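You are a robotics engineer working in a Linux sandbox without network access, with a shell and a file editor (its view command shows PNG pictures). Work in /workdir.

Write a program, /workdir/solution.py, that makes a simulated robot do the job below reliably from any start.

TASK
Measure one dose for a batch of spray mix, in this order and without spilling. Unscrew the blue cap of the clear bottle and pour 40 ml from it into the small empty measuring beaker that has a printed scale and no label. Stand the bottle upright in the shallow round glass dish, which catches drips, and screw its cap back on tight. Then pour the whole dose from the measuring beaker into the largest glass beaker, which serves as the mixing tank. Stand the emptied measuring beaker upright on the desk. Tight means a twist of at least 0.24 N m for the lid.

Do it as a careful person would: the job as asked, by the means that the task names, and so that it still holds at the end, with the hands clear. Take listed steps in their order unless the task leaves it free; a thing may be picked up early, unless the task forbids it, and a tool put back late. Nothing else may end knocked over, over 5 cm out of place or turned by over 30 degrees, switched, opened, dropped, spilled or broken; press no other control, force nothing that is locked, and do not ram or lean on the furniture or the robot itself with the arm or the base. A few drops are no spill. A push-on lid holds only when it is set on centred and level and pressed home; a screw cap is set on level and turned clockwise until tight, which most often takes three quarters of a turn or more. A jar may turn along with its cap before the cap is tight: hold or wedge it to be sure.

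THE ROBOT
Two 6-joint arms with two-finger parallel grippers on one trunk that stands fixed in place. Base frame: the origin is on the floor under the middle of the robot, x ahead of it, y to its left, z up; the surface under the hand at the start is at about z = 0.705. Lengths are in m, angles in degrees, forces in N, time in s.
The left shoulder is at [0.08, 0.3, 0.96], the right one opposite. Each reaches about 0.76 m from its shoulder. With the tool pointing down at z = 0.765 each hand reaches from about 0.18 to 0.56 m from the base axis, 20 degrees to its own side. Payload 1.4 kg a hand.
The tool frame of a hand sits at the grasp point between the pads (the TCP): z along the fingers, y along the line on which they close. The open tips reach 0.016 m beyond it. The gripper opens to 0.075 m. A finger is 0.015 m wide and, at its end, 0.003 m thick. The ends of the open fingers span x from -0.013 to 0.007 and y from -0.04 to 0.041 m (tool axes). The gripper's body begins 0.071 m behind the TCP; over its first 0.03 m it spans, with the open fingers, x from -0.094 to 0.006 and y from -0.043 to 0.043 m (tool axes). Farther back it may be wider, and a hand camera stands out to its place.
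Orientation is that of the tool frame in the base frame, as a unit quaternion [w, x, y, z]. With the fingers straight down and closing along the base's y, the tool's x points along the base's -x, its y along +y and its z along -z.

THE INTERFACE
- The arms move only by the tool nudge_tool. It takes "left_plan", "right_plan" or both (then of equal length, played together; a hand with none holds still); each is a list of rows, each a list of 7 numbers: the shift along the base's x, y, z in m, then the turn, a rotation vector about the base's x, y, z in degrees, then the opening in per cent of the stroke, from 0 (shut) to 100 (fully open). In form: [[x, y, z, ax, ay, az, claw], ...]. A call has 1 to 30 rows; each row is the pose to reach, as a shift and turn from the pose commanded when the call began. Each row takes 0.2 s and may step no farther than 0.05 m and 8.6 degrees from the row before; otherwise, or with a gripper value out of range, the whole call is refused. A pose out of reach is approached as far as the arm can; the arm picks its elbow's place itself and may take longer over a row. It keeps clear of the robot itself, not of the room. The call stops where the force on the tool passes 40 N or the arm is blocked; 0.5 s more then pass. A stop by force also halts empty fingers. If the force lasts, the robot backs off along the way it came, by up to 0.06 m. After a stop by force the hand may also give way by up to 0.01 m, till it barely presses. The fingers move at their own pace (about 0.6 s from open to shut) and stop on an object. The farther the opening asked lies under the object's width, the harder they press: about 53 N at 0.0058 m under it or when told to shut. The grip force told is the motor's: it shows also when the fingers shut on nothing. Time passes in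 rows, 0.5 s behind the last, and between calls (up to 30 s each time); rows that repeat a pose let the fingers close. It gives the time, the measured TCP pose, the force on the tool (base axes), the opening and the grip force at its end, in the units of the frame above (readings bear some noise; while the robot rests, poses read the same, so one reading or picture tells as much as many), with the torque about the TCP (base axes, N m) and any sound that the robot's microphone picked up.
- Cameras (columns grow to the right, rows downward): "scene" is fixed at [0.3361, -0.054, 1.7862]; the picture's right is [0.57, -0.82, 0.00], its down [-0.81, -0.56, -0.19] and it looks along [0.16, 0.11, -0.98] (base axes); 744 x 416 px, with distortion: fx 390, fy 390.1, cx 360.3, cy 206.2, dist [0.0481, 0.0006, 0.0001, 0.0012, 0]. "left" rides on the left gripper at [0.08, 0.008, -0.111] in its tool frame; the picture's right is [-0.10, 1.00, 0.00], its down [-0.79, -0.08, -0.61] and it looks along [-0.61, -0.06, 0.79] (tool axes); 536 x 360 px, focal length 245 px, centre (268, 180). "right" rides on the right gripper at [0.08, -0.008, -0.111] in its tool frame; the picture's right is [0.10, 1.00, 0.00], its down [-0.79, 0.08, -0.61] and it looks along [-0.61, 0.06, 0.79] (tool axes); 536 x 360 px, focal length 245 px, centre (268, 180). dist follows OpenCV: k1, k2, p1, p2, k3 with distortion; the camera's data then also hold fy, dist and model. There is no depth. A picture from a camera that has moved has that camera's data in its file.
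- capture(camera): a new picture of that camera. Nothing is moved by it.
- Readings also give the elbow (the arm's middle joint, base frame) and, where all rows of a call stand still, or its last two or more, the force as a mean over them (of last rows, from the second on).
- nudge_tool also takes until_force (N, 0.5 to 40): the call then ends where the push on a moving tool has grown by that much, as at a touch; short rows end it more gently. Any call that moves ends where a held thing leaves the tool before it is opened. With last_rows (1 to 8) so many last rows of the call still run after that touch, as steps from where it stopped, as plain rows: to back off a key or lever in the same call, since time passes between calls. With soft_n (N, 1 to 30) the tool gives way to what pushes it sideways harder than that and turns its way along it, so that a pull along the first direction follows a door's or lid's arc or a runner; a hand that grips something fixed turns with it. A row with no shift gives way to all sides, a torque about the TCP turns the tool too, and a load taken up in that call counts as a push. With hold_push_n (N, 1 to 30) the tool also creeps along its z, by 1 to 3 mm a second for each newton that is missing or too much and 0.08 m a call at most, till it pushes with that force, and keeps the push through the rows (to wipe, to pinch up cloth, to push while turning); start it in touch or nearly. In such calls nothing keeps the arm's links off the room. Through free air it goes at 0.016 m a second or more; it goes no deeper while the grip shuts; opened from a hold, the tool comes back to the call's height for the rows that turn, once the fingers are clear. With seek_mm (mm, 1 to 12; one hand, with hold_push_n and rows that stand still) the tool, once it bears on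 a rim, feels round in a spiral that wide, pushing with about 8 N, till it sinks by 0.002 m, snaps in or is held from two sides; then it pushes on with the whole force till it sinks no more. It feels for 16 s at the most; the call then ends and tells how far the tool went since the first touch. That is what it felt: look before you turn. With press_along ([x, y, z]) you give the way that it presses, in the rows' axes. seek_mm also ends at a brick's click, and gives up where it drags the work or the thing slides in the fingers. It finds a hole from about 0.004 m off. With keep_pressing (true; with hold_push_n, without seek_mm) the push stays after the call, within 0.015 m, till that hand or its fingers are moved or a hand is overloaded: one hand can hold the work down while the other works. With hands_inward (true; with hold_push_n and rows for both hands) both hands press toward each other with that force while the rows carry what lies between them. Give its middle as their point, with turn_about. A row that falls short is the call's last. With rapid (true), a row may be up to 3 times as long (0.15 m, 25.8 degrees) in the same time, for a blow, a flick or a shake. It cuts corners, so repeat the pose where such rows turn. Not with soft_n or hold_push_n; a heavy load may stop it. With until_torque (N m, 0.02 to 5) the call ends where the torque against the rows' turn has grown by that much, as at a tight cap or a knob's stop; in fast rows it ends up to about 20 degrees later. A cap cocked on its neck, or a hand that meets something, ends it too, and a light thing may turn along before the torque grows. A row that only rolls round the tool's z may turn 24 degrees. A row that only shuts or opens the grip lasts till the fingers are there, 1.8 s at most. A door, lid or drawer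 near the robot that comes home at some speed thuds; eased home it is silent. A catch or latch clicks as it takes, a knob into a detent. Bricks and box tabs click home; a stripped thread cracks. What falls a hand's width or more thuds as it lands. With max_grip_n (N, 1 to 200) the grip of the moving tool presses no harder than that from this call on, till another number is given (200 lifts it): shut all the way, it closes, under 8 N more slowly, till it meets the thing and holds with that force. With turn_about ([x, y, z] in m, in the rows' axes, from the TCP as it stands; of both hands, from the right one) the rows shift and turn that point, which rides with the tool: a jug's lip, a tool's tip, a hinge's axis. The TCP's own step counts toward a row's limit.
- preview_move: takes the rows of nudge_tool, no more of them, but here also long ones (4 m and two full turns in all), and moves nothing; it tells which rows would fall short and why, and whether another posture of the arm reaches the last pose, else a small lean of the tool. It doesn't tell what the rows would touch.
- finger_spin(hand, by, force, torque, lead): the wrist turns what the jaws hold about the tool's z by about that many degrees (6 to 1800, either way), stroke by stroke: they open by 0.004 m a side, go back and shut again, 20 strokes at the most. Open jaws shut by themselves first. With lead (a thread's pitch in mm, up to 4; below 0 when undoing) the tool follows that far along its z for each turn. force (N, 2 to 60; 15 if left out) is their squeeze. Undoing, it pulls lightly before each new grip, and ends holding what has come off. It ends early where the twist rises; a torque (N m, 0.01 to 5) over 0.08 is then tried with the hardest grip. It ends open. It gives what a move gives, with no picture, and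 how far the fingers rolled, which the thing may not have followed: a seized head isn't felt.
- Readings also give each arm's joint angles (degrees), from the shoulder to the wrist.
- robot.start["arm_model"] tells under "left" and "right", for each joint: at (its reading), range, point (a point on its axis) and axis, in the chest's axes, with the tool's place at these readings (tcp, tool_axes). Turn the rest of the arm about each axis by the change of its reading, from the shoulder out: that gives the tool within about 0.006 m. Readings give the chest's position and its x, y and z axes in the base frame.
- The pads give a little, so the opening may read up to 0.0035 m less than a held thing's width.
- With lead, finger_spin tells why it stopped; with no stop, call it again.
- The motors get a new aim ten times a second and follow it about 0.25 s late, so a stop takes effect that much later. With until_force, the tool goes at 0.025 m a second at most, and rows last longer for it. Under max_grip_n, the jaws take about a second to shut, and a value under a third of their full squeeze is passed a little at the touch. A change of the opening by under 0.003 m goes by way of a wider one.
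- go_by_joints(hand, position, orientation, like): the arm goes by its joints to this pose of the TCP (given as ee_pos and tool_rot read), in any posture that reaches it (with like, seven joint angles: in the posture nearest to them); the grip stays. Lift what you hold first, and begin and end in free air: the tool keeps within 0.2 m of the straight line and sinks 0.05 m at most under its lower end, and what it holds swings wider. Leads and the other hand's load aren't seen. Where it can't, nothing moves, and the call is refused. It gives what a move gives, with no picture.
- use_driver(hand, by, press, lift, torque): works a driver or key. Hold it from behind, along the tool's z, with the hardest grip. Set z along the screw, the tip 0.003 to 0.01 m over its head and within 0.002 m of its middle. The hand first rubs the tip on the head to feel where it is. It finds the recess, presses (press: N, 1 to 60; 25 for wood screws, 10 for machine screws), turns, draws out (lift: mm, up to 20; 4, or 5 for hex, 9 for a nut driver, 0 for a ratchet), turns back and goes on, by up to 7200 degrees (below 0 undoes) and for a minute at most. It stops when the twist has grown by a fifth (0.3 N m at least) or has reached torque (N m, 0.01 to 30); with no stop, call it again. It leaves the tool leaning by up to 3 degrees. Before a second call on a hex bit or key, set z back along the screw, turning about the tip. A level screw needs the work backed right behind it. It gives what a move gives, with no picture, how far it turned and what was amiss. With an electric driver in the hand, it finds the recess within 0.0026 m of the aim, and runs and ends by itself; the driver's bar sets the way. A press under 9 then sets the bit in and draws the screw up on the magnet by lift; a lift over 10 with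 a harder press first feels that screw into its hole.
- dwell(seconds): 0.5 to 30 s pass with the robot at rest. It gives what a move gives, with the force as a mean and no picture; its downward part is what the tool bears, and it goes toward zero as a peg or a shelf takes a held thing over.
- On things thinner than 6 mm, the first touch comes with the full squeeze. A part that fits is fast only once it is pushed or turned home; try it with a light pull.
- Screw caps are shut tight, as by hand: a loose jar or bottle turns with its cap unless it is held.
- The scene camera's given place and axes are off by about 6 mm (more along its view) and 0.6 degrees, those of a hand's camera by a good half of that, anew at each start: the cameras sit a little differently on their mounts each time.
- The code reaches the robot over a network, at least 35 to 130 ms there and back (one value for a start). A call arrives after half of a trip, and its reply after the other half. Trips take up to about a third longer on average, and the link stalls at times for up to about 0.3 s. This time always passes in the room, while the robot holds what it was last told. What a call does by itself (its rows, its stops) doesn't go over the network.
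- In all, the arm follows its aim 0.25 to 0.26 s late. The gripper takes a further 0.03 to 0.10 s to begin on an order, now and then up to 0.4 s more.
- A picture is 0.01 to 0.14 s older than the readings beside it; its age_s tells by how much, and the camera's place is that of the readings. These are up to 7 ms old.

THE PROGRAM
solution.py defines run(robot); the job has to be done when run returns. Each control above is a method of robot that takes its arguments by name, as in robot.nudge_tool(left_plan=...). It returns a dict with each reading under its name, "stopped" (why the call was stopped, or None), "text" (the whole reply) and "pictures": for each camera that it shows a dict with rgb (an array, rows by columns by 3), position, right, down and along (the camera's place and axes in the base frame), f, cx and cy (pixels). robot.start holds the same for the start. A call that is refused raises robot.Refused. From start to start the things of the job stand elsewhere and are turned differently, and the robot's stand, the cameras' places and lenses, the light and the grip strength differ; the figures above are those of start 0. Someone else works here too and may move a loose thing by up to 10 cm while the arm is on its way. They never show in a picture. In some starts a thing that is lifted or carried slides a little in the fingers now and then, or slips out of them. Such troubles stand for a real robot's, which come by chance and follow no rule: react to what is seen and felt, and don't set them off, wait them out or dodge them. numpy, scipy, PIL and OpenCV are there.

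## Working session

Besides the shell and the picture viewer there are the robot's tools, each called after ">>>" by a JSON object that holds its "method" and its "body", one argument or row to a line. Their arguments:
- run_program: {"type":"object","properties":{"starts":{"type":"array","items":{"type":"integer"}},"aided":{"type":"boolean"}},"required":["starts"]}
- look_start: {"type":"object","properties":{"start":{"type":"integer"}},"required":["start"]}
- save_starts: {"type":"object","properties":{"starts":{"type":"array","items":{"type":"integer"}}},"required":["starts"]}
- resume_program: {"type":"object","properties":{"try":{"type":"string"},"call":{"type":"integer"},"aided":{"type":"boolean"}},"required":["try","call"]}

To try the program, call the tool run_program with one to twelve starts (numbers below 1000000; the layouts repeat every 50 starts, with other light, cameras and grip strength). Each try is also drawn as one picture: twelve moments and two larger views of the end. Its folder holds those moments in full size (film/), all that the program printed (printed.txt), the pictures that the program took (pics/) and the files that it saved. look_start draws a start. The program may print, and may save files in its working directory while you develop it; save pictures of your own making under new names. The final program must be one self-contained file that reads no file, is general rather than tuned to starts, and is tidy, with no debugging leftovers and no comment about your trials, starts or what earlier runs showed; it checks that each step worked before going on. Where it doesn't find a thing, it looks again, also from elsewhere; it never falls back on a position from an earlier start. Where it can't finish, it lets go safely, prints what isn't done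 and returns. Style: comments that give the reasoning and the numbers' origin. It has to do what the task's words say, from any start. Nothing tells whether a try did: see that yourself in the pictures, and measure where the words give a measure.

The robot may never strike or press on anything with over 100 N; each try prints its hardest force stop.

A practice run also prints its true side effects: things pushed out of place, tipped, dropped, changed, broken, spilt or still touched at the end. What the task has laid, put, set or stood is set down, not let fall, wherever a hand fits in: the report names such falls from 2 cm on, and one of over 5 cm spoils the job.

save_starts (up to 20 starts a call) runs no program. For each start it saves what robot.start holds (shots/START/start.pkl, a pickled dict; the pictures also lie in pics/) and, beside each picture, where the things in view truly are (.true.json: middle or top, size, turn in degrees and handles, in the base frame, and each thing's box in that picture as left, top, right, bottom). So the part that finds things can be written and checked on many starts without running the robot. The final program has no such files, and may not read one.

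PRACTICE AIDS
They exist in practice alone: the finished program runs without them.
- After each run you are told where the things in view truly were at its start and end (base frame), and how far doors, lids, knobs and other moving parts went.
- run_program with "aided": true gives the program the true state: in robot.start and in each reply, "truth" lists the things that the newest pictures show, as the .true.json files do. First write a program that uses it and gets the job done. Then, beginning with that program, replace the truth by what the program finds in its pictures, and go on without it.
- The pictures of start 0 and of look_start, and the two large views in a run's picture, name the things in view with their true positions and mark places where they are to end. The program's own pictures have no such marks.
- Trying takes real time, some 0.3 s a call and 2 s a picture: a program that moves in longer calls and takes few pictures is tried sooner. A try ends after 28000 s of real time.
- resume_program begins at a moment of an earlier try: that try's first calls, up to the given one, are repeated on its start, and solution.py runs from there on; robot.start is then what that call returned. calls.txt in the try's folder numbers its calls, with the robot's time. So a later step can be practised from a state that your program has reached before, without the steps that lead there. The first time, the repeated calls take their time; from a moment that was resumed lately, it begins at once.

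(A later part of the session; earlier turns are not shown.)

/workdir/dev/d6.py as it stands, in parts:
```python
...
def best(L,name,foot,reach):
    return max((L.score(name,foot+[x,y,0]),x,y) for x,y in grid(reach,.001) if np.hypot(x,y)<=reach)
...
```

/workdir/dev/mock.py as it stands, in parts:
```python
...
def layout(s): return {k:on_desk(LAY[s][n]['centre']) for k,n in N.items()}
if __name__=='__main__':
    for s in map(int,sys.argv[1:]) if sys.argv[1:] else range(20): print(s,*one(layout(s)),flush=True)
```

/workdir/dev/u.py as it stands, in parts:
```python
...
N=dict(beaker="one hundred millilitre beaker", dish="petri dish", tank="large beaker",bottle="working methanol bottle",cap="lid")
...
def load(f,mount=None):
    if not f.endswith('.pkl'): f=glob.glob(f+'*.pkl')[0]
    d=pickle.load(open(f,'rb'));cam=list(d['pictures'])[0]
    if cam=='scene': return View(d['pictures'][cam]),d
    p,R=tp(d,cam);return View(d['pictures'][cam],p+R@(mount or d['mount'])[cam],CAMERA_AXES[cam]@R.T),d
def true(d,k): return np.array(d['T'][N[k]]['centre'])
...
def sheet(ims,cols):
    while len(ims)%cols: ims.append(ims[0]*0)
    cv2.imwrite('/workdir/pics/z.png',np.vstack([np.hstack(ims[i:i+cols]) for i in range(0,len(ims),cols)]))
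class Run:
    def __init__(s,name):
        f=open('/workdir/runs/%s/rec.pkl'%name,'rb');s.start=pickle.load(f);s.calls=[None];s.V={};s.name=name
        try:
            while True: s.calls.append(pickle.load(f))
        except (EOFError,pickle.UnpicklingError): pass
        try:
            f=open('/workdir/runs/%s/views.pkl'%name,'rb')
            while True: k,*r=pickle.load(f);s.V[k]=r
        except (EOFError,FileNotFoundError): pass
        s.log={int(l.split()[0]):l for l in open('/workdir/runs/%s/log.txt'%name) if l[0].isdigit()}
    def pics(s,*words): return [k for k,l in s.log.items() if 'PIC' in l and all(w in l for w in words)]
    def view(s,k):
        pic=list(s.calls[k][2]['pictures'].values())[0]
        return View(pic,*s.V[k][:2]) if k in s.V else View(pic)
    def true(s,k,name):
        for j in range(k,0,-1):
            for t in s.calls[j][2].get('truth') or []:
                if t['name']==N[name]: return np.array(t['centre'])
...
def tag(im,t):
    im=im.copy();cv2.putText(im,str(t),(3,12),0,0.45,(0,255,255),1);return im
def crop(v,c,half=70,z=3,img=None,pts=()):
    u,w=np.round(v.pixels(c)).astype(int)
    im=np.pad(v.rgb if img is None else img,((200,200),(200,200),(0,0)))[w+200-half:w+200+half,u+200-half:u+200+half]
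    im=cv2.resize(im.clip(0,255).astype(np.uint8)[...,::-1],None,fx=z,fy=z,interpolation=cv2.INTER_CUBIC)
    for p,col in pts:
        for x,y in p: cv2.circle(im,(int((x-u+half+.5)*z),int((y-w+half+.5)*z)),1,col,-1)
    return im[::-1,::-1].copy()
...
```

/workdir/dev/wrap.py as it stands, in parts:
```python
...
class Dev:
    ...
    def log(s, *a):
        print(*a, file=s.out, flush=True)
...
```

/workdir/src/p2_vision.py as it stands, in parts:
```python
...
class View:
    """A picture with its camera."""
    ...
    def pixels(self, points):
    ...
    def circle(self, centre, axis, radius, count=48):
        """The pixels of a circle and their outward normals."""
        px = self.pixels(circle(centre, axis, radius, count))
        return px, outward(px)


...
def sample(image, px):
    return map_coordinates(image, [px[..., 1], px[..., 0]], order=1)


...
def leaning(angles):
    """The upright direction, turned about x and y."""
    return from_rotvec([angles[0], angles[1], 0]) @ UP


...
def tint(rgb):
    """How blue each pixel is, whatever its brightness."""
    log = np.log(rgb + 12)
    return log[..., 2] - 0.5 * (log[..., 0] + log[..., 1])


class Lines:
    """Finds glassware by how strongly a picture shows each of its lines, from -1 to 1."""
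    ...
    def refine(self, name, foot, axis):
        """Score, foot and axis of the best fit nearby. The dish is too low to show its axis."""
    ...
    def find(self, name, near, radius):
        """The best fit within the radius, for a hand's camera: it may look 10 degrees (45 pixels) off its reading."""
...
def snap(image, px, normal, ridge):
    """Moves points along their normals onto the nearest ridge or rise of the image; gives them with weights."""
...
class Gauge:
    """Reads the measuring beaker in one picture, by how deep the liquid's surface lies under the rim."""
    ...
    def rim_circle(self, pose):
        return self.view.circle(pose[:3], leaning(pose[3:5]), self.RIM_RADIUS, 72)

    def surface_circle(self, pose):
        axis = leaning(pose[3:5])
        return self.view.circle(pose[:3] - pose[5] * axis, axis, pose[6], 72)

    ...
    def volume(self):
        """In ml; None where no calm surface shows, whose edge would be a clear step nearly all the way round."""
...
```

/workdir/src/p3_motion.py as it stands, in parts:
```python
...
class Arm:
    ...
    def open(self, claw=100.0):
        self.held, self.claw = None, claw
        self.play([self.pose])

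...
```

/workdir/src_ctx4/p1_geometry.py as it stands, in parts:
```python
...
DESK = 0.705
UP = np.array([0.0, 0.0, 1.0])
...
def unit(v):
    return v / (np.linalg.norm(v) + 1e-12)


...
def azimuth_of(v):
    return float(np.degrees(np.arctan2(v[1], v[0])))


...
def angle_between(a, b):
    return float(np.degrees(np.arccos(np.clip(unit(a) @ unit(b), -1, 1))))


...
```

View /workdir/pics/z.png

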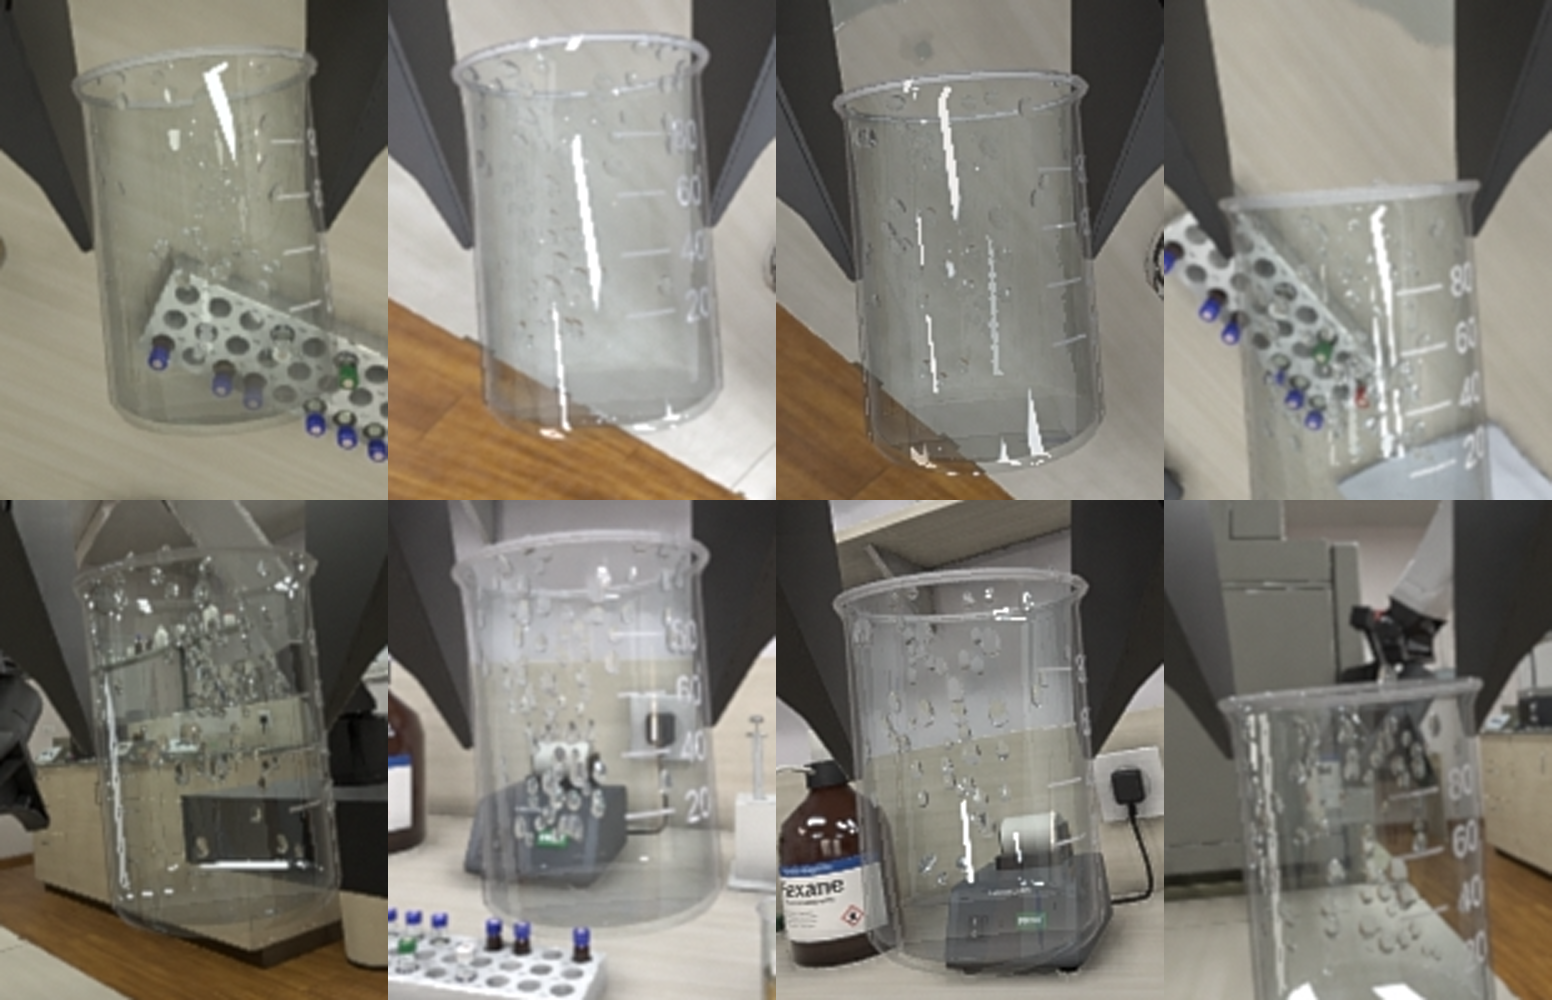

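```bash
cd /workdir/dev; cat > a1.py <<'EOF'
from u import *
ims=[]
for s,ks in ((8,[111,145,151,157]),(14,[None]*4)):
    r=Run('017_start%d'%s)
    w=r.pics('watch')
    if ks[0] is None: ks=[w[0],w[-4],w[-2],w[-1]]
    for k in ks:
        v=r.view(k); c=r.true(k,'beaker')
        im=crop(v,c+0.0*UP,95,2)
        im=np.clip((im.astype(float)-np.median(im))*2.2+150,0,255).astype(np.uint8)
        ims.append(tag(im,k))
sheet(ims,4)
EOF
python a1.py | cut -c1-600; grep -A1 -E "take_beaker" ../runs/017_start17/log.txt | cut -c1-190 | head -16
```

```text
148 t180 spill>take_beaker>approach>travel L13 d(213,-338,-117) r(1,-58,-63) c100 ->(404,64,816) F(2,-0,2) M(6,7,-6) o74.5 
149 t181 spill>take_beaker>approach>wait L3 d(0,0,0) r(0,0,0) c100 ->(404,64,816) F(1,1,2) M(3,3,2) o74.5 
150 t181 spill>take_beaker>approach PIC left
    find beaker near(449,31,705) r0.03 -> 0.53 (445.2,21.2,723.2) axis(-3,2)
151 t184 spill>take_beaker>settle L5 d(27,-32,-20) r(-2,-3,-1) c100 ->(428,33,792) F(1,1,4) M(4,14,-6) o74.5 
152 t185 spill>take_beaker>settle L1 d(3,-1,4) r(-0,-0,0) c100 ->(430,32,794) F(0,-0,-0) M(16,6,1) o74.5 
153 t185 spill>take_beaker PIC left
    find beaker near(441,24,720) r0.01 -> 0.44 (440.8,23.4,720.5) axis(1,0)
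154 t187 spill>take_beaker>settle L4 d(14,-10,-28) r(-0,-0,0) c100 ->(444,21,769) F(-2,2,3) M(7,8,1) o74.5 
155 t188 spill>take_beaker>settle L1 d(0,1,-3) r(-0,-0,0) c100 ->(444,21,766) F(-2,2,3) M(1,10,-3) o74.5 
156 t190 spill>take_beaker>shut_on L1 d(0,0,0) r(0,0,0) c0 ->(446,20,768) F(-2,1,2) M(-2,3,-5) o54.1 max_grip_n=30
157 t191 spill>lift>settle L4 d(0,0,35) r(0,0,0) c0 ->(442,23,790) F(2,-1,-4) M(-11,-7,-4) o54.1  |b(445,34,762) t2 y-90
```

View /workdir/pics/z.png

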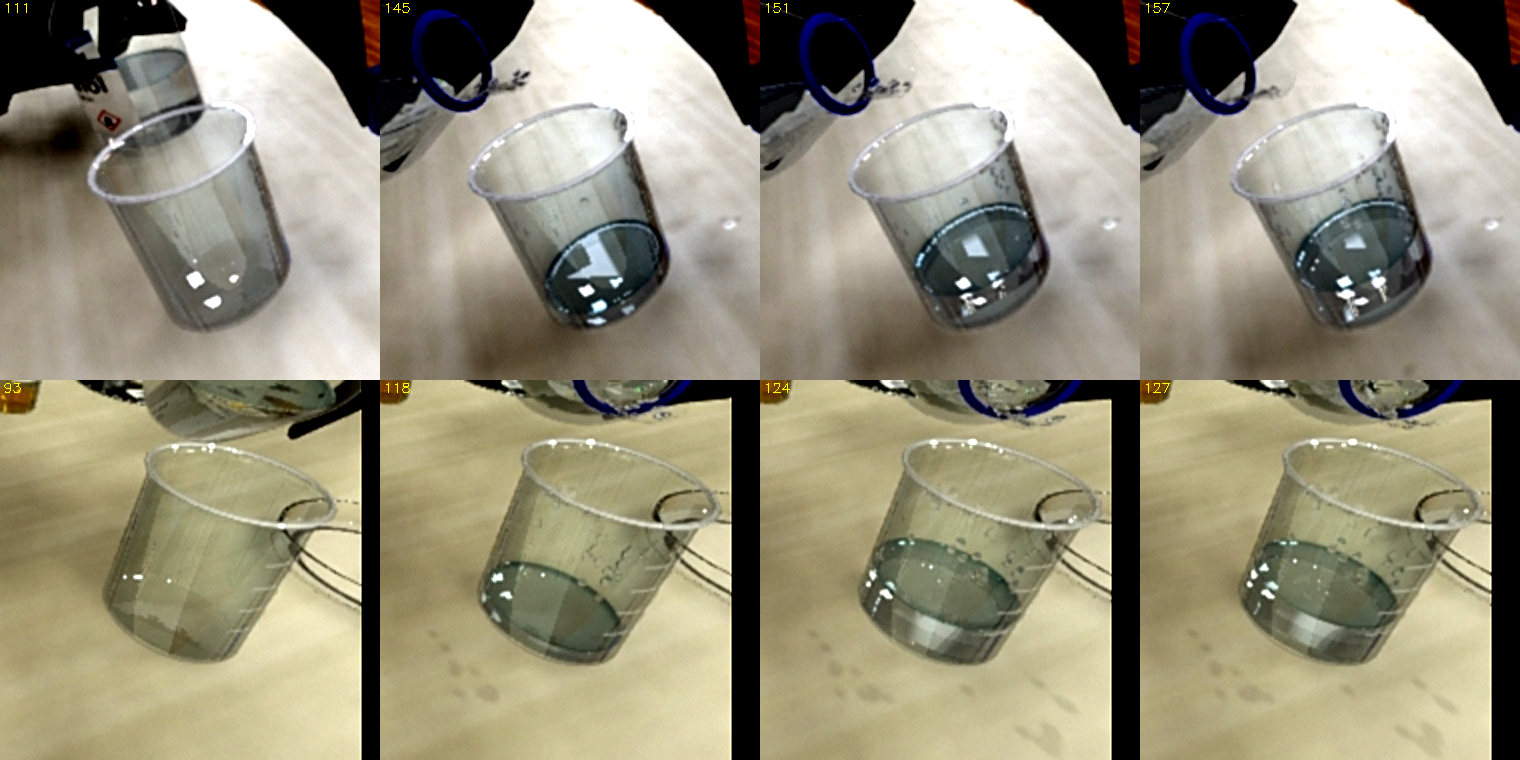

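```bash
cd /workdir/dev; cat > a1.py <<'EOF'
from u import *
ims=[]
for j in (0,1):
  for s in (14,8,1,17):
    r=Run('017_start%d'%s)
    k=r.pics('take_beaker')[j]
    v=r.view(k); c=r.true(k,'beaker')
    sc,f,a=Lines(v).find('beaker',np.r_[c[:2],DESK],0.04)
    h,z=(32,6) if j==0 else (48,4)
    im=crop(v,f+0.026*UP+0.008*v.axes[0]*-1,h,z)
    im=np.clip((im.astype(float)-np.median(im))*2.2+128,0,255).astype(np.uint8)
    ims.append(tag(im,k))
sheet(ims,4)
EOF
python a1.py | cut -c1-600
```

```text
(no output)
```

View /workdir/pics/z.png

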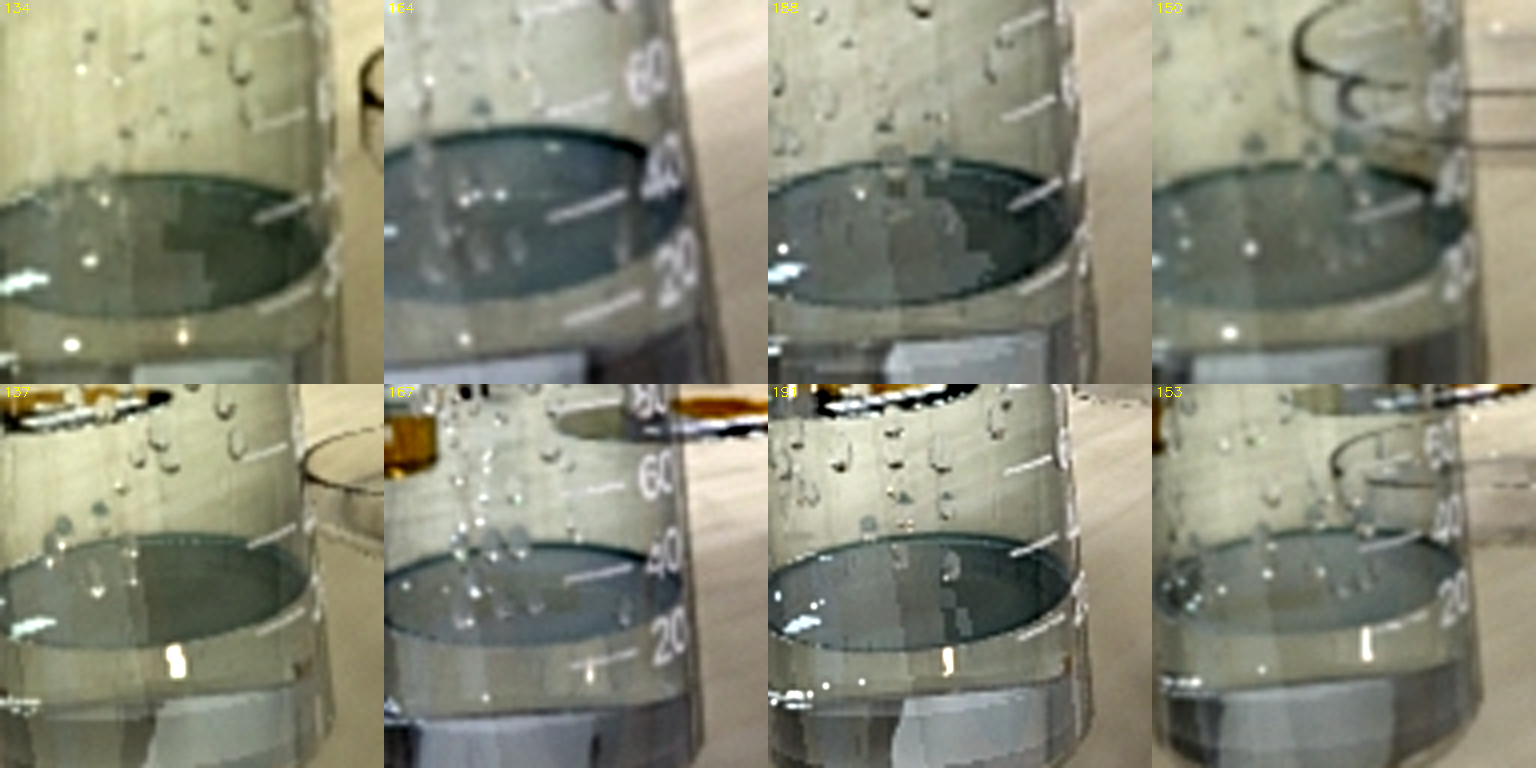

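```bash
cd /workdir; grep -n "^def snap" -A32 src/p2_vision.py; grep -n "OUTLINES = " -A16 src/p2_vision.py; grep -n "^def tint" -A6 src/p2_vision.py;  grep -n "class View" -A62 src/p2_vision.py
```

```text
468:def snap(image, px, normal, ridge):
469-    """Moves points along their normals onto the nearest ridge or rise of the image; gives them with weights."""
470-    steps = np.arange(-2.0, 2.1, 0.25)
471-
472-    def at(offset):
473-        return sample(image, px[:, None] + (steps + offset)[:, None] * normal[:, None])
474-    strength = at(0) - 0.5 * (at(2.5) + at(-2.5)) if ridge else at(1) - at(-1)
475-    peak = strength.max(1)
476-    if ridge:  # it must stand over both sides, by more than the grain
477-        trust = ((at(0) - np.maximum(at(3), at(-3)))[np.arange(len(px)), strength.argmax(1)] - 0.004) / 0.015
478-    else:
479-        trust = peak / max(np.percentile(peak, 70), 1e-6)
480-    weight = np.clip(strength - 0.6 * peak[:, None], 1e-9, None)
481-    found = (strength[:, 0] < peak) & (strength[:, -1] < peak)
482-    return px + normal * (weight @ steps / weight.sum(1))[:, None], normal, np.clip(trust, 0, 1) * found
483-
484-
485-class Gauge:
486-    """Reads the measuring beaker in one picture, by how deep the liquid's surface lies under the rim."""
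487-    RIM_RADIUS, RIM_HEIGHT = OUTLINES["beaker"]["circles"][0][:2]
488-    SURFACE_RADIUS = 0.0234
489-    EMPTY_DEPTH, ML_PER_M = 0.0708, 1760.0  # the beaker's inside: its depth, and its bore of 47.3 mm
490-
491-    def __init__(self, view, rim, axis):
492-        self.view = view
493-        self.pose = np.r_[rim, np.degrees([-axis[1], axis[0]])]
494-        bluish = cv2.GaussianBlur(tint(view.rgb), (0, 0), 0.7)
495-        for _ in range(3):
496-            self.rim_edge = snap(bluish, *self.rim_circle(self.pose), ridge=True)
497-            self.pose = self.fit(self.pose)
498-        self.rim, self.axis = self.pose[:3], leaning(self.pose[3:])
499-        self.crisp = self.rim_edge[2].mean() > 0.68  # against the desk's sheen, too little of the rim stands out
500-        # The liquid is faintly green: it takes more of the red than glass or a shadow does.
80:TIP_OUTLINES = np.array([
81-    [(-27.3, 26), (-15.7, 14), (-6.3, 3), (-3.8, 0), (-1.8, -3.3), (2.2, -3.3), (3.9, 0), (4.7, 12), (3.4, 26)],
82-    [(-7.7, 26), (-7.4, 14), (-4.7, 3), (-3.8, 0), (-2.0, -3.3), (1.9, -3.3), (3.9, 0), (9.6, 8), (22.8, 26)]])
83-TIP_MIDDLE, TIP_SPAN = np.array([0.0052, 0.0, 0.0118]), 0.078
84-
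85-
86-def camera_place(hand, pictures):
87-    """Where the camera really sits on the tool, from where it sees its own open finger tips.
88-
89-    Pictures with different backgrounds are summed, as only the dark fingers stay put in them.
90-    """
91-    slopes = []
92-    for picture in pictures:
93-        grey = np.log(np.asarray(picture["rgb"], np.float32).max(2) + 12)
94-        slopes.append(np.gradient(cv2.GaussianBlur(grey[:, ::-1] if hand == "left" else grey, (0, 0), 0.8)))
95-    tips = []
96-    for corners, tip in zip(TIP_OUTLINES, TIP_PIXELS):
--
128:OUTLINES = {
129-    "beaker": dict(circles=[(0.0260, 0.0705, BLUE_LINE)], wall=(0.0250, 0.008, 0.062), foot=0.0232),
130-    "tank": dict(circles=[(0.0465, 0.1240, BLUE_LINE)], wall=(0.0450, 0.008, 0.115), foot=0.0442),
131-    "dish": dict(circles=[(0.0355, 0.0020, DARK_BAND), (0.0432, 0.0135, DARK_LINE)]),
132-    "dish from above": dict(circles=[(0.0355, 0.0020, DARK_LINE)]),
133-    "bottle": dict(circles=[(0.0330, 0.072, STEP), (0.0312, 0.039, STEP)]),
134-}
135-
136-
137-def outline(view, name, foot, axis=UP):
138-    """Pixels, outward normals and looks of the lines that a glass thing shows to this camera."""
139-    shape = OUTLINES[name]
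140-    to_camera = view.position - foot
141-    front = to_camera - (to_camera @ axis) * axis
142-    span = np.linalg.norm(front)
143-    front, side = unit(front), np.cross(axis, unit(front))
144-    parts = []
166:def tint(rgb):
167-    """How blue each pixel is, whatever its brightness."""
168-    log = np.log(rgb + 12)
169-    return log[..., 2] - 0.5 * (log[..., 0] + log[..., 1])
170-
171-
172-class Lines:
4:class View:
5-    """A picture with its camera."""
6-
7-    def __init__(self, picture, position=None, axes=None):
8-        self.rgb = np.asarray(picture["rgb"]).astype(np.float32)
9-        self.position = np.array(picture["position"], float) if position is None else position
10-        self.axes = square_up([picture["right"], picture["down"], picture["along"]]) if axes is None else axes
11-        self.f = float(picture["f"])
12-        self.K = np.array([[self.f, 0, picture["cx"]], [0, picture.get("fy", self.f), picture["cy"]], [0, 0, 1.0]])
13-        self.dist = np.array(picture.get("dist", np.zeros(5)), float)
14-
15-    def pixels(self, points):
16-        c = (np.asarray(points, float) - self.position) @ self.axes.T
17-        x, y = (c[..., k] / np.maximum(c[..., 2], 1e-3) for k in (0, 1))
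18-        k1, k2, p1, p2, k3 = self.dist
19-        r2 = np.minimum(x * x + y * y, 4.0)
20-        grow = 1 + r2 * (k1 + r2 * (k2 + r2 * k3))
21-        x, y = x * grow + 2 * p1 * x * y + p2 * (r2 + 2 * x * x), y * grow + p1 * (r2 + 2 * y * y) + 2 * p2 * x * y
22-        return np.stack([x * self.K[0, 0] + self.K[0, 2], y * self.K[1, 1] + self.K[1, 2]], -1) - 0.5
23-
24-    def ray(self, pixel):
25-        x, y = cv2.undistortPoints(np.array([[pixel]], float) + 0.5, self.K, self.dist)[0, 0]
26-        return unit(np.array([x, y, 1.0]) @ self.axes)
27-
28-    def at_height(self, pixel, z):
29-        ray = self.ray(pixel)
30-        return self.position + ray * (z - self.position[2]) / min(ray[2], -1e-3)
31-
32-    def scale(self, point):
33-        """Pixels per metre at this point."""
34-        return self.f / max((point - self.position) @ self.axes[2], 0.03)
35-
36-    def behind(self, centre, axis, radius, half_height):
37-        """A mask of what a cylinder covers in the picture, with two pixels to spare."""
38-        corners = self.pixels(np.vstack([circle(centre + z * axis, axis, radius) for z in (-half_height, half_height)]))
39-        mask = cv2.fillConvexPoly(np.zeros(self.rgb.shape[:2], np.uint8), cv2.convexHull(np.round(corners).astype(np.int32)), 1)
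40-        return cv2.dilate(mask, np.ones((5, 5))) > 0
41-
42-    def circle(self, centre, axis, radius, count=48):
43-        """The pixels of a circle and their outward normals."""
44-        px = self.pixels(circle(centre, axis, radius, count))
45-        return px, outward(px)
46-
47-
48-def outward(loop):
49-    """The outward normals of a closed loop of pixels."""
50-    along = np.roll(loop, -1, 0) - np.roll(loop, 1, 0)
51-    normal = np.c_[along[:, 1], -along[:, 0]] / (np.linalg.norm(along, axis=1, keepdims=True) + 1e-9)
52-    return normal * np.sign(((loop - loop.mean(0)) * normal).sum())
53-
54-
55-def square_up(axes):
56-    u, _, vt = np.linalg.svd(np.array(axes, float))
57-    return u @ vt
58-
59-
60-def sample(image, px):
61-    return map_coordinates(image, [px[..., 1], px[..., 0]], order=1)
62-
63-
64-def grid(reach, step):
65-    return np.mgrid[-reach:reach + step / 2:step, -reach:reach + step / 2:step].reshape(2, -1).T
66-
```

```bash
cd /workdir/dev; cat > a4.py <<'EOF'
from u import *
import os
from multiprocessing import Pool
def truth_of(r,k):
    for j in range(k,0,-1):
        for t in r.calls[j][2].get('truth') or []:
            if t['name']==N['beaker']: return t
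def surface_only(v,f,a):
    """free fit of the surface's circle, with the axis held near the outline's"""
    red=cv2.GaussianBlur(np.log((v.rgb[...,0]+12)/(v.rgb[...,1]+12)),(0,0),0.7)
    t0=np.degrees([-a[1],a[0]]); best=None
    d=unit(f+.022*a-v.position)
    for h in np.arange(.012,.034,.0005):
      for rr in (-.012,-.006,0,.006,.012):
        c=f+h*a+rr*d; px,n=v.circle(c,a,.0234,72)
        s=np.tanh((sample(red,px+1.8*n)-sample(red,px-1.5*n))/.03).mean()
        if best is None or s>best[0]: best=(s,c)
    p=np.r_[best[1],t0]
    for _ in range(4):
        tg,n,w=snap(red,*v.circle(p[:3],leaning(p[3:]),.0234,72),ridge=False)
        p=least_squares(lambda q:np.r_[((v.circle(q[:3],leaning(q[3:]),.0234,72)[0]-tg)*n).sum(1)*w,0.3*(q[3:]-t0)],p,loss='soft_l1',f_scale=.25,x_scale=[.001]*3+[1,1]).x
    return best[0],p[:3],leaning(p[3:])
HS=np.arange(-.008,.036,.00025)
def unwrap(v,c,a,az):
    e1=unit(np.cross([0,1,0],a));e2=np.cross(a,e1)
    P=c+HS[:,None,None]*a+.0251*(np.cos(np.radians(az))[None,:,None]*e1+np.sin(np.radians(az))[None,:,None]*e2)
    return sample(np.log(v.rgb.mean(2)+12),v.pixels(P))
def one(n):
    out=[]
    try:
        r=Run(n); w=r.pics('watch')
        for k in [k for k in r.pics('take_beaker') if k>w[-1]][:2]:
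            t=truth_of(r,k); v=r.view(k)
            sc,f,a=Lines(v).find('beaker',np.r_[t['centre'][:2],DESK],0.04)
            s,c,a=surface_only(v,f,a)
            az=np.arange(-60,61,1.)+t['yaw']-90
            out.append((n,k,s,unwrap(v,c,a,az),azimuth_of(v.position-c)-(t['yaw']-90)))
    except Exception as e: print(n,repr(e))
    return out
if __name__=='__main__':
    names=sorted(n for n in os.listdir('/workdir/runs') if n[:3] in ('012','013','014','017'))
    with Pool(2) as p: R=sum(p.map(one,names),[])
    pickle.dump(R,open('a4.pk','wb'))
    ims=[]
    for n,k,s,U,az in R:
        im=np.dstack([np.clip(128+250*(U-np.median(U)),0,255)[::-1]]*3).astype(np.uint8)
        im[-33,:6]=(0,0,255)
        ims.append(tag(im,n[1:3]+'_'+n[9:]+' %d'%((az+180)%360-180)))
    sheet(ims,12)
EOF
python a4.py | tail
```

```text
(no output)
```

View /workdir/pics/z.png

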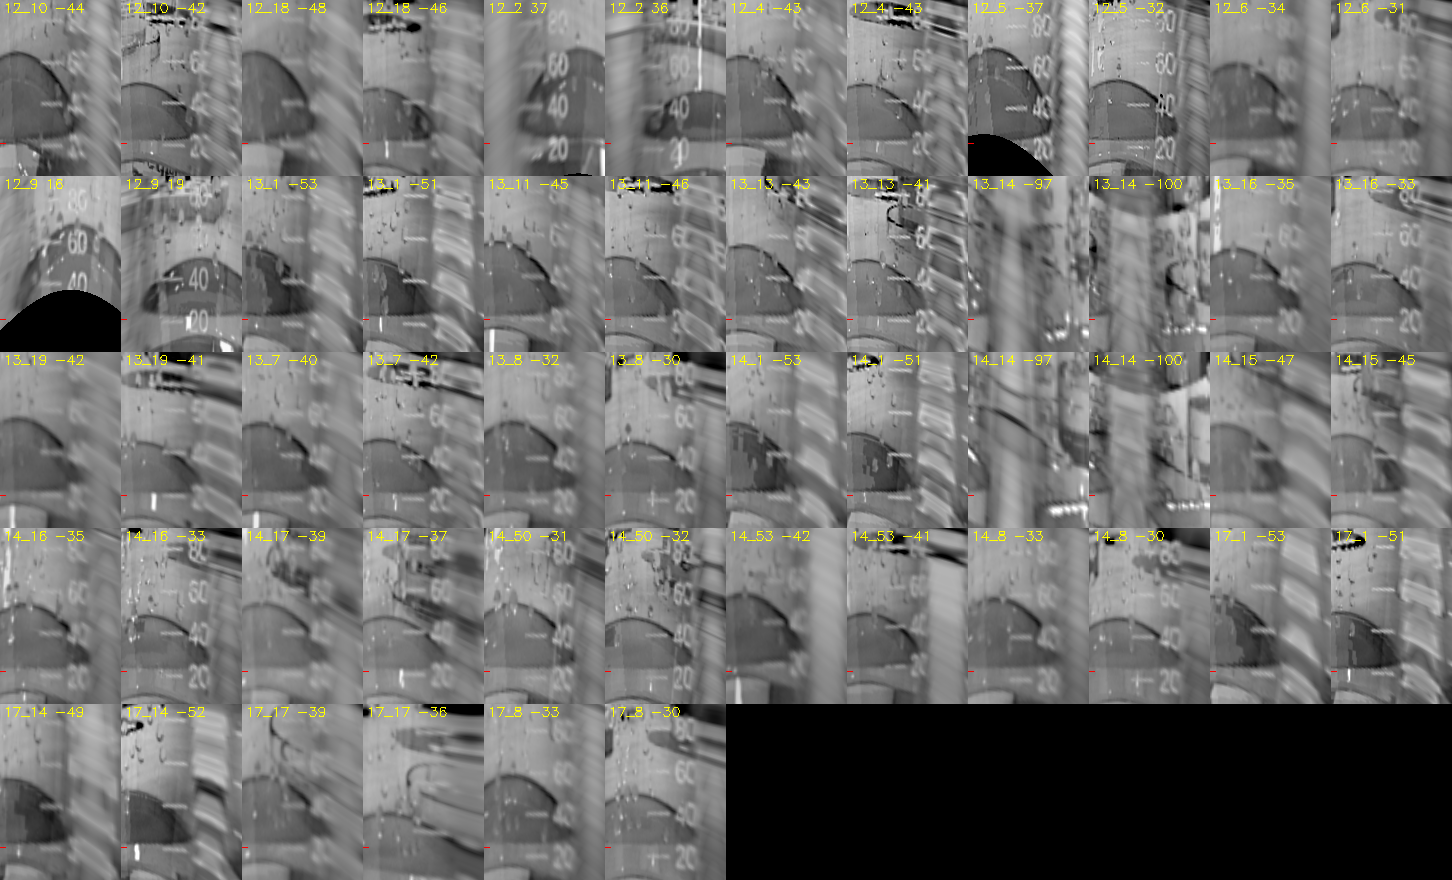

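```bash
cd /workdir/dev; cat > a5.py <<'EOF'
from u import *
from a4 import HS
R=pickle.load(open('a4.pk','rb'));ref={}
for n,k,s,U,az in R:
    p=U[:,43:60].mean(1); rid=p-0.5*(np.roll(p,5)+np.roll(p,-5))
    offs=np.arange(-.005,.003,.00005)
    def pk(ms):
        sc=sum(np.interp(offs+m*.0108,HS,rid) for m in ms); return offs[sc.argmax()]*1e3,sc.max()/len(ms)
    a,b,c=pk([0]),pk([1]),pk([0,1,2])
    ref.setdefault(n,[]).append((s,a[0],b[0],c[0],c[1]))
out={}
for n,L in ref.items():
    vols=[l.split()[1] for l in open('/workdir/runs/%s/log.txt'%n) if l.startswith('    volume') and 'None' not in l]
    good=[x[3] for x in L if x[0]>.55 and x[4]>.03]
    if good: out[n]=-np.mean(good)
    print(n,' | '.join('s%.2f %.1f %.1f %.1f (%.2f)'%x for x in L),' gauge',vols[-1],'ref %.2f'%out.get(n,np.nan))
pickle.dump(out,open('a5.pk','wb'))
EOF
python a5.py
```

```text
012_start10 s0.80 -0.5 -0.8 -1.1 (0.16) | s0.71 -0.3 -0.8 -0.6 (0.16)  gauge 40.1 ref 0.80
012_start18 s0.82 -0.5 -0.8 -0.8 (0.11) | s0.74 -0.3 -0.6 -0.5 (0.14)  gauge 39.6 ref 0.65
012_start2 s0.84 -3.0 -1.6 -1.8 (0.08) | s0.68 -1.5 -1.8 -1.8 (0.08)  gauge 40.5 ref 1.80
012_start4 s0.82 0.2 -0.3 -0.1 (0.14) | s0.68 0.2 -0.3 -0.1 (0.16)  gauge 39.3 ref 0.05
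012_start5 s0.76 0.5 -2.1 0.5 (0.39) | s0.76 -1.0 -1.3 -1.1 (0.13)  gauge 40.6 ref 0.28
012_start6 s0.79 -2.3 -2.6 -2.6 (0.09) | s0.59 -2.3 -2.3 -2.3 (0.08)  gauge 40.9 ref 2.45
012_start9 s0.59 -5.0 -3.6 -3.6 (0.64) | s0.71 -0.3 -0.8 -0.8 (0.14)  gauge 39.2 ref 2.15
013_start1 s0.80 -1.3 -1.3 -1.3 (0.20) | s0.61 -1.3 -1.1 -1.3 (0.27)  gauge 41.2 ref 1.28
013_start11 s0.78 0.2 -0.1 -0.1 (0.14) | s0.56 -0.0 -0.3 -0.3 (0.18)  gauge 39.3 ref 0.18
013_start13 s0.82 -0.0 -0.6 -0.5 (0.18) | s0.75 -0.3 -0.6 -0.6 (0.20)  gauge 39.4 ref 0.53
013_start14 s0.73 -3.8 0.7 -4.1 (0.01) | s0.62 0.7 -2.8 2.9 (0.02)  gauge 41.8 ref nan
013_start16 s0.75 -0.0 -0.1 -0.1 (0.13) | s0.68 -0.0 -0.1 -0.1 (0.16)  gauge 39.6 ref 0.08
013_start19 s0.75 0.2 -0.1 -0.0 (0.11) | s0.58 -0.0 -0.1 -0.1 (0.15)  gauge 39.8 ref 0.03
013_start7 s0.77 -0.8 -0.8 -0.8 (0.12) | s0.73 -0.8 -1.1 -1.1 (0.15)  gauge 40.3 ref 0.93
013_start8 s0.77 -1.5 -1.6 -1.6 (0.11) | s0.70 -1.3 -1.3 -1.3 (0.10)  gauge 39.9 ref 1.43
014_start1 s0.81 -0.3 -0.6 -0.5 (0.21) | s0.59 -0.3 -0.6 -0.6 (0.25)  gauge 39.7 ref 0.53
014_start14 s0.76 -3.0 -2.8 1.6 (0.03) | s0.56 -1.8 1.2 2.9 (0.03)  gauge 39.4 ref nan
014_start15 s0.72 -0.5 -0.8 -0.8 (0.12) | s0.67 -0.8 -1.1 -1.1 (0.17)  gauge 40.5 ref 0.93
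014_start16 s0.72 -1.0 -1.3 -1.3 (0.10) | s0.66 -1.0 -1.3 -1.3 (0.13)  gauge 41.0 ref 1.30
014_start17 s0.74 -0.5 -0.8 -1.1 (0.12) | s0.63 -0.8 -1.1 -1.1 (0.15)  gauge 39.1 ref 1.05
014_start50 s0.69 -1.5 -1.8 -1.8 (0.07) | s0.67 -1.5 -1.8 -1.8 (0.09)  gauge 40.5 ref 1.78
014_start53 s0.64 1.7 1.4 1.4 (0.10) | s0.56 1.0 0.4 0.4 (0.07)  gauge 39.8 ref -0.95
014_start8 s0.71 -2.3 -2.3 -2.3 (0.12) | s0.67 -2.3 -2.1 -2.3 (0.10)  gauge 41.7 ref 2.28
017_start1 s0.81 -0.3 -0.6 -0.5 (0.21) | s0.58 -0.3 -0.8 -0.8 (0.21)  gauge 39.7 ref 0.65
017_start14 s0.79 -0.0 -0.6 -0.6 (0.14) | s0.71 -0.3 -0.3 -0.4 (0.21)  gauge 40.0 ref 0.45
017_start17 s0.69 -0.0 -0.3 -0.3 (0.09) | s0.33 -1.8 -4.1 1.7 (0.03)  gauge 39.6 ref 0.30
017_start8 s0.75 -2.3 -2.6 -2.6 (0.10) | s0.64 -2.3 -2.3 -2.3 (0.09)  gauge 41.0 ref 2.43
```

```bash
cd /workdir/dev; cat > a6.py <<'EOF'
from u import *
ref=pickle.load(open('a5.pk','rb')); ref.update({'012_start5':1.1,'012_start9':0.8})
D=[]
for n,x in ref.items():
    r=Run(n);k=r.pics('watch')[-1];v=r.view(k);c=r.true(k,'beaker')
    sc,f,a=Lines(v).find('beaker',np.r_[c[:2],DESK],0.04)
    sc,f,a=Lines(v).refine('beaker',f,a)
    D.append((n,36.3+1.8*x,(v.rgb.astype(np.uint8),v.position,v.axes,v.K,v.dist,v.f),f,a))
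pickle.dump(D,open('a6.pk','wb'))
EOF
python a6.py
cat > a7.py <<'EOF'
from u import *
def views():
    for n,V,(rgb,p,ax,K,dist,ff),f,a in pickle.load(open('a6.pk','rb')):
        v=View.__new__(View);v.rgb=rgb.astype(np.float32);v.position,v.axes,v.K,v.dist,v.f=p,ax,K,dist,ff
        yield n,V,v,f,a
if __name__=='__main__':
    X=[]
    for n,V,v,f,a in views():
        g=Gauge(v,f+.0705*a,a);vol=g.volume();d=v.position-g.rim
        el=90-angle_between(d,g.axis);br=np.median(sample(v.rgb.mean(2),g.rim_circle(g.pose)[0]))
        X.append((V,g.fitted[5]*1e3,g.fitted[6]*1e3-23.4,g.rim_edge[2].mean(),el,br,g.clearness,np.linalg.norm(d)*1e3))
        print('%-12s true %.1f gauge %.1f err %.1f  raw err %.1f dr %.2f q %.2f el %.0f bright %.0f calm %.2f d%.0f'%(n,V,vol,vol-V,1.76*(70.8-X[-1][1])-V,*X[-1][2:]))
    X=np.array(X);y=X[:,0]+1.76*X[:,1];ok=X[:,6]>.6
    for cols in ([],[2],[3],[2,3],[4],[5],[3,4],[2,3,4]):
        A=np.c_[np.ones(len(X)),X[:,cols]][ok];w=np.linalg.lstsq(A,y[ok],rcond=None)[0];e=A@w-y[ok]
        print(cols,np.round(w,3).tolist(),'sd %.2f max %.2f'%(e.std(),abs(e).max()))
EOF
python a7.py
```

```text
012_start10  true 37.7 gauge 40.2 err 2.4  raw err 2.7 dr 0.12 q 0.95 el 24 bright 164 calm 0.89 d213
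012_start18  true 37.5 gauge 39.7 err 2.2  raw err 2.4 dr 0.09 q 0.92 el 25 bright 150 calm 0.84 d212
012_start2   true 39.5 gauge 40.5 err 1.0  raw err 1.2 dr 0.14 q 0.83 el 19 bright 147 calm 0.89 d201
012_start4   true 36.4 gauge 39.3 err 2.9  raw err 2.9 dr 0.02 q 0.98 el 27 bright 170 calm 0.85 d192
012_start5   true 38.3 gauge 40.9 err 2.6  raw err 2.4 dr -0.09 q 0.94 el 36 bright 187 calm 0.87 d196
012_start6   true 40.7 gauge 40.6 err -0.1  raw err 1.1 dr 0.72 q 0.55 el 19 bright 127 calm 0.68 d216
012_start9   true 37.7 gauge 39.3 err 1.6  raw err 1.9 dr 0.17 q 0.87 el 20 bright 178 calm 0.84 d219
013_start1   true 38.6 gauge 41.3 err 2.7  raw err 2.8 dr 0.03 q 0.95 el 26 bright 148 calm 0.85 d218
013_start11  true 36.6 gauge 39.3 err 2.7  raw err 2.6 dr -0.07 q 0.79 el 27 bright 169 calm 0.85 d215
013_start13  true 37.2 gauge 39.6 err 2.4  raw err 2.8 dr 0.21 q 0.87 el 31 bright 189 calm 0.86 d221
013_start16  true 36.4 gauge 39.6 err 3.2  raw err 3.2 dr 0.03 q 0.89 el 34 bright 159 calm 0.77 d207
013_start19  true 36.3 gauge 39.8 err 3.5  raw err 3.4 dr -0.08 q 0.94 el 27 bright 164 calm 0.79 d205
013_start7   true 38.0 gauge 40.4 err 2.5  raw err 2.6 dr 0.09 q 0.99 el 27 bright 193 calm 0.79 d212
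013_start8   true 38.9 gauge 39.8 err 1.0  raw err 1.3 dr 0.18 q 0.75 el 30 bright 186 calm 0.79 d197
014_start1   true 37.2 gauge 39.8 err 2.6  raw err 2.5 dr -0.03 q 0.93 el 25 bright 151 calm 0.85 d213
014_start15  true 38.0 gauge 40.6 err 2.6  raw err 2.4 dr -0.09 q 0.87 el 26 bright 139 calm 0.79 d210
014_start16  true 38.6 gauge 41.2 err 2.5  raw err 2.4 dr -0.06 q 0.88 el 34 bright 157 calm 0.82 d205
014_start17  true 38.2 gauge 39.1 err 0.9  raw err 0.9 dr -0.01 q 0.76 el 32 bright 160 calm 0.83 d215
014_start50  true 39.5 gauge 40.4 err 0.9  raw err 1.2 dr 0.17 q 0.74 el 16 bright 167 calm 0.84 d220
014_start53  true 34.6 gauge 39.2 err 4.6  raw err 3.8 dr -0.45 q 0.99 el 25 bright 189 calm 0.55 d212
014_start8   true 40.4 gauge 40.9 err 0.5  raw err 0.8 dr 0.16 q 0.71 el 30 bright 186 calm 0.83 d195
017_start1   true 37.5 gauge 39.7 err 2.3  raw err 2.4 dr 0.07 q 0.96 el 26 bright 155 calm 0.86 d216
017_start14  true 37.1 gauge 40.0 err 2.9  raw err 2.9 dr 0.05 q 0.99 el 26 bright 139 calm 0.78 d220
017_start17  true 36.8 gauge 39.6 err 2.7  raw err 2.5 dr -0.11 q 0.81 el 33 bright 182 calm 0.81 d218
017_start8   true 40.7 gauge 41.0 err 0.3  raw err 0.8 dr 0.30 q 0.72 el 30 bright 186 calm 0.80 d198
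[] [122.433] sd 0.78 max 1.35
[2] [122.226, 2.482] sd 0.66 max 1.55
[3] [127.31, -5.686] sd 0.49 max 0.86
[2, 3] [126.958, 0.369, -5.311] sd 0.49 max 0.85
[4] [123.516, -0.04] sd 0.75 max 1.50
[5] [121.792, 0.004] sd 0.78 max 1.33
[3, 4] [127.687, -5.524, -0.019] sd 0.48 max 0.88
[2, 3, 4] [127.644, 0.036, -5.492, -0.019] sd 0.48 max 0.88
```

```bash
cd /workdir/dev; cat > a8.py <<'EOF'
from a7 import *
ims=[]
for n,V,v,f,a in views():
    if n not in ('012_start10','013_start19','017_start14','013_start16','017_start8','014_start17','014_start50','012_start2'): continue
    g=Gauge(v,f+.0705*a,a);vol=g.volume()
    p=g.fitted; ax=leaning(p[3:5])
    T=np.dstack([128+1500*(lambda t:t-np.median(t))(cv2.GaussianBlur(tint(v.rgb),(0,0),0.7))]*3)
    c=p[:3]-0.022*ax
    w=g.rim_edge[2]>.5
    sp=snap(g.red,*g.surface_circle(p),ridge=False)
    a1=crop(v,c,48,4,pts=[(g.rim_edge[0][w],(0,255,0)),(sp[0][sp[2]>.5],(0,0,255))])
    T=T-np.median(crop(v,c,48,1,img=T))+128
    a2=crop(v,c,48,4,img=T,pts=[(g.rim_circle(p)[0][::2],(0,255,0))])
    ims.append(np.vstack([tag(a1,n+' %.1f'%(1.76*(70.8-p[5]*1e3)-V)),a2]))
sheet(ims,4)
EOF
python a8.py
```

```text
(no output)
```

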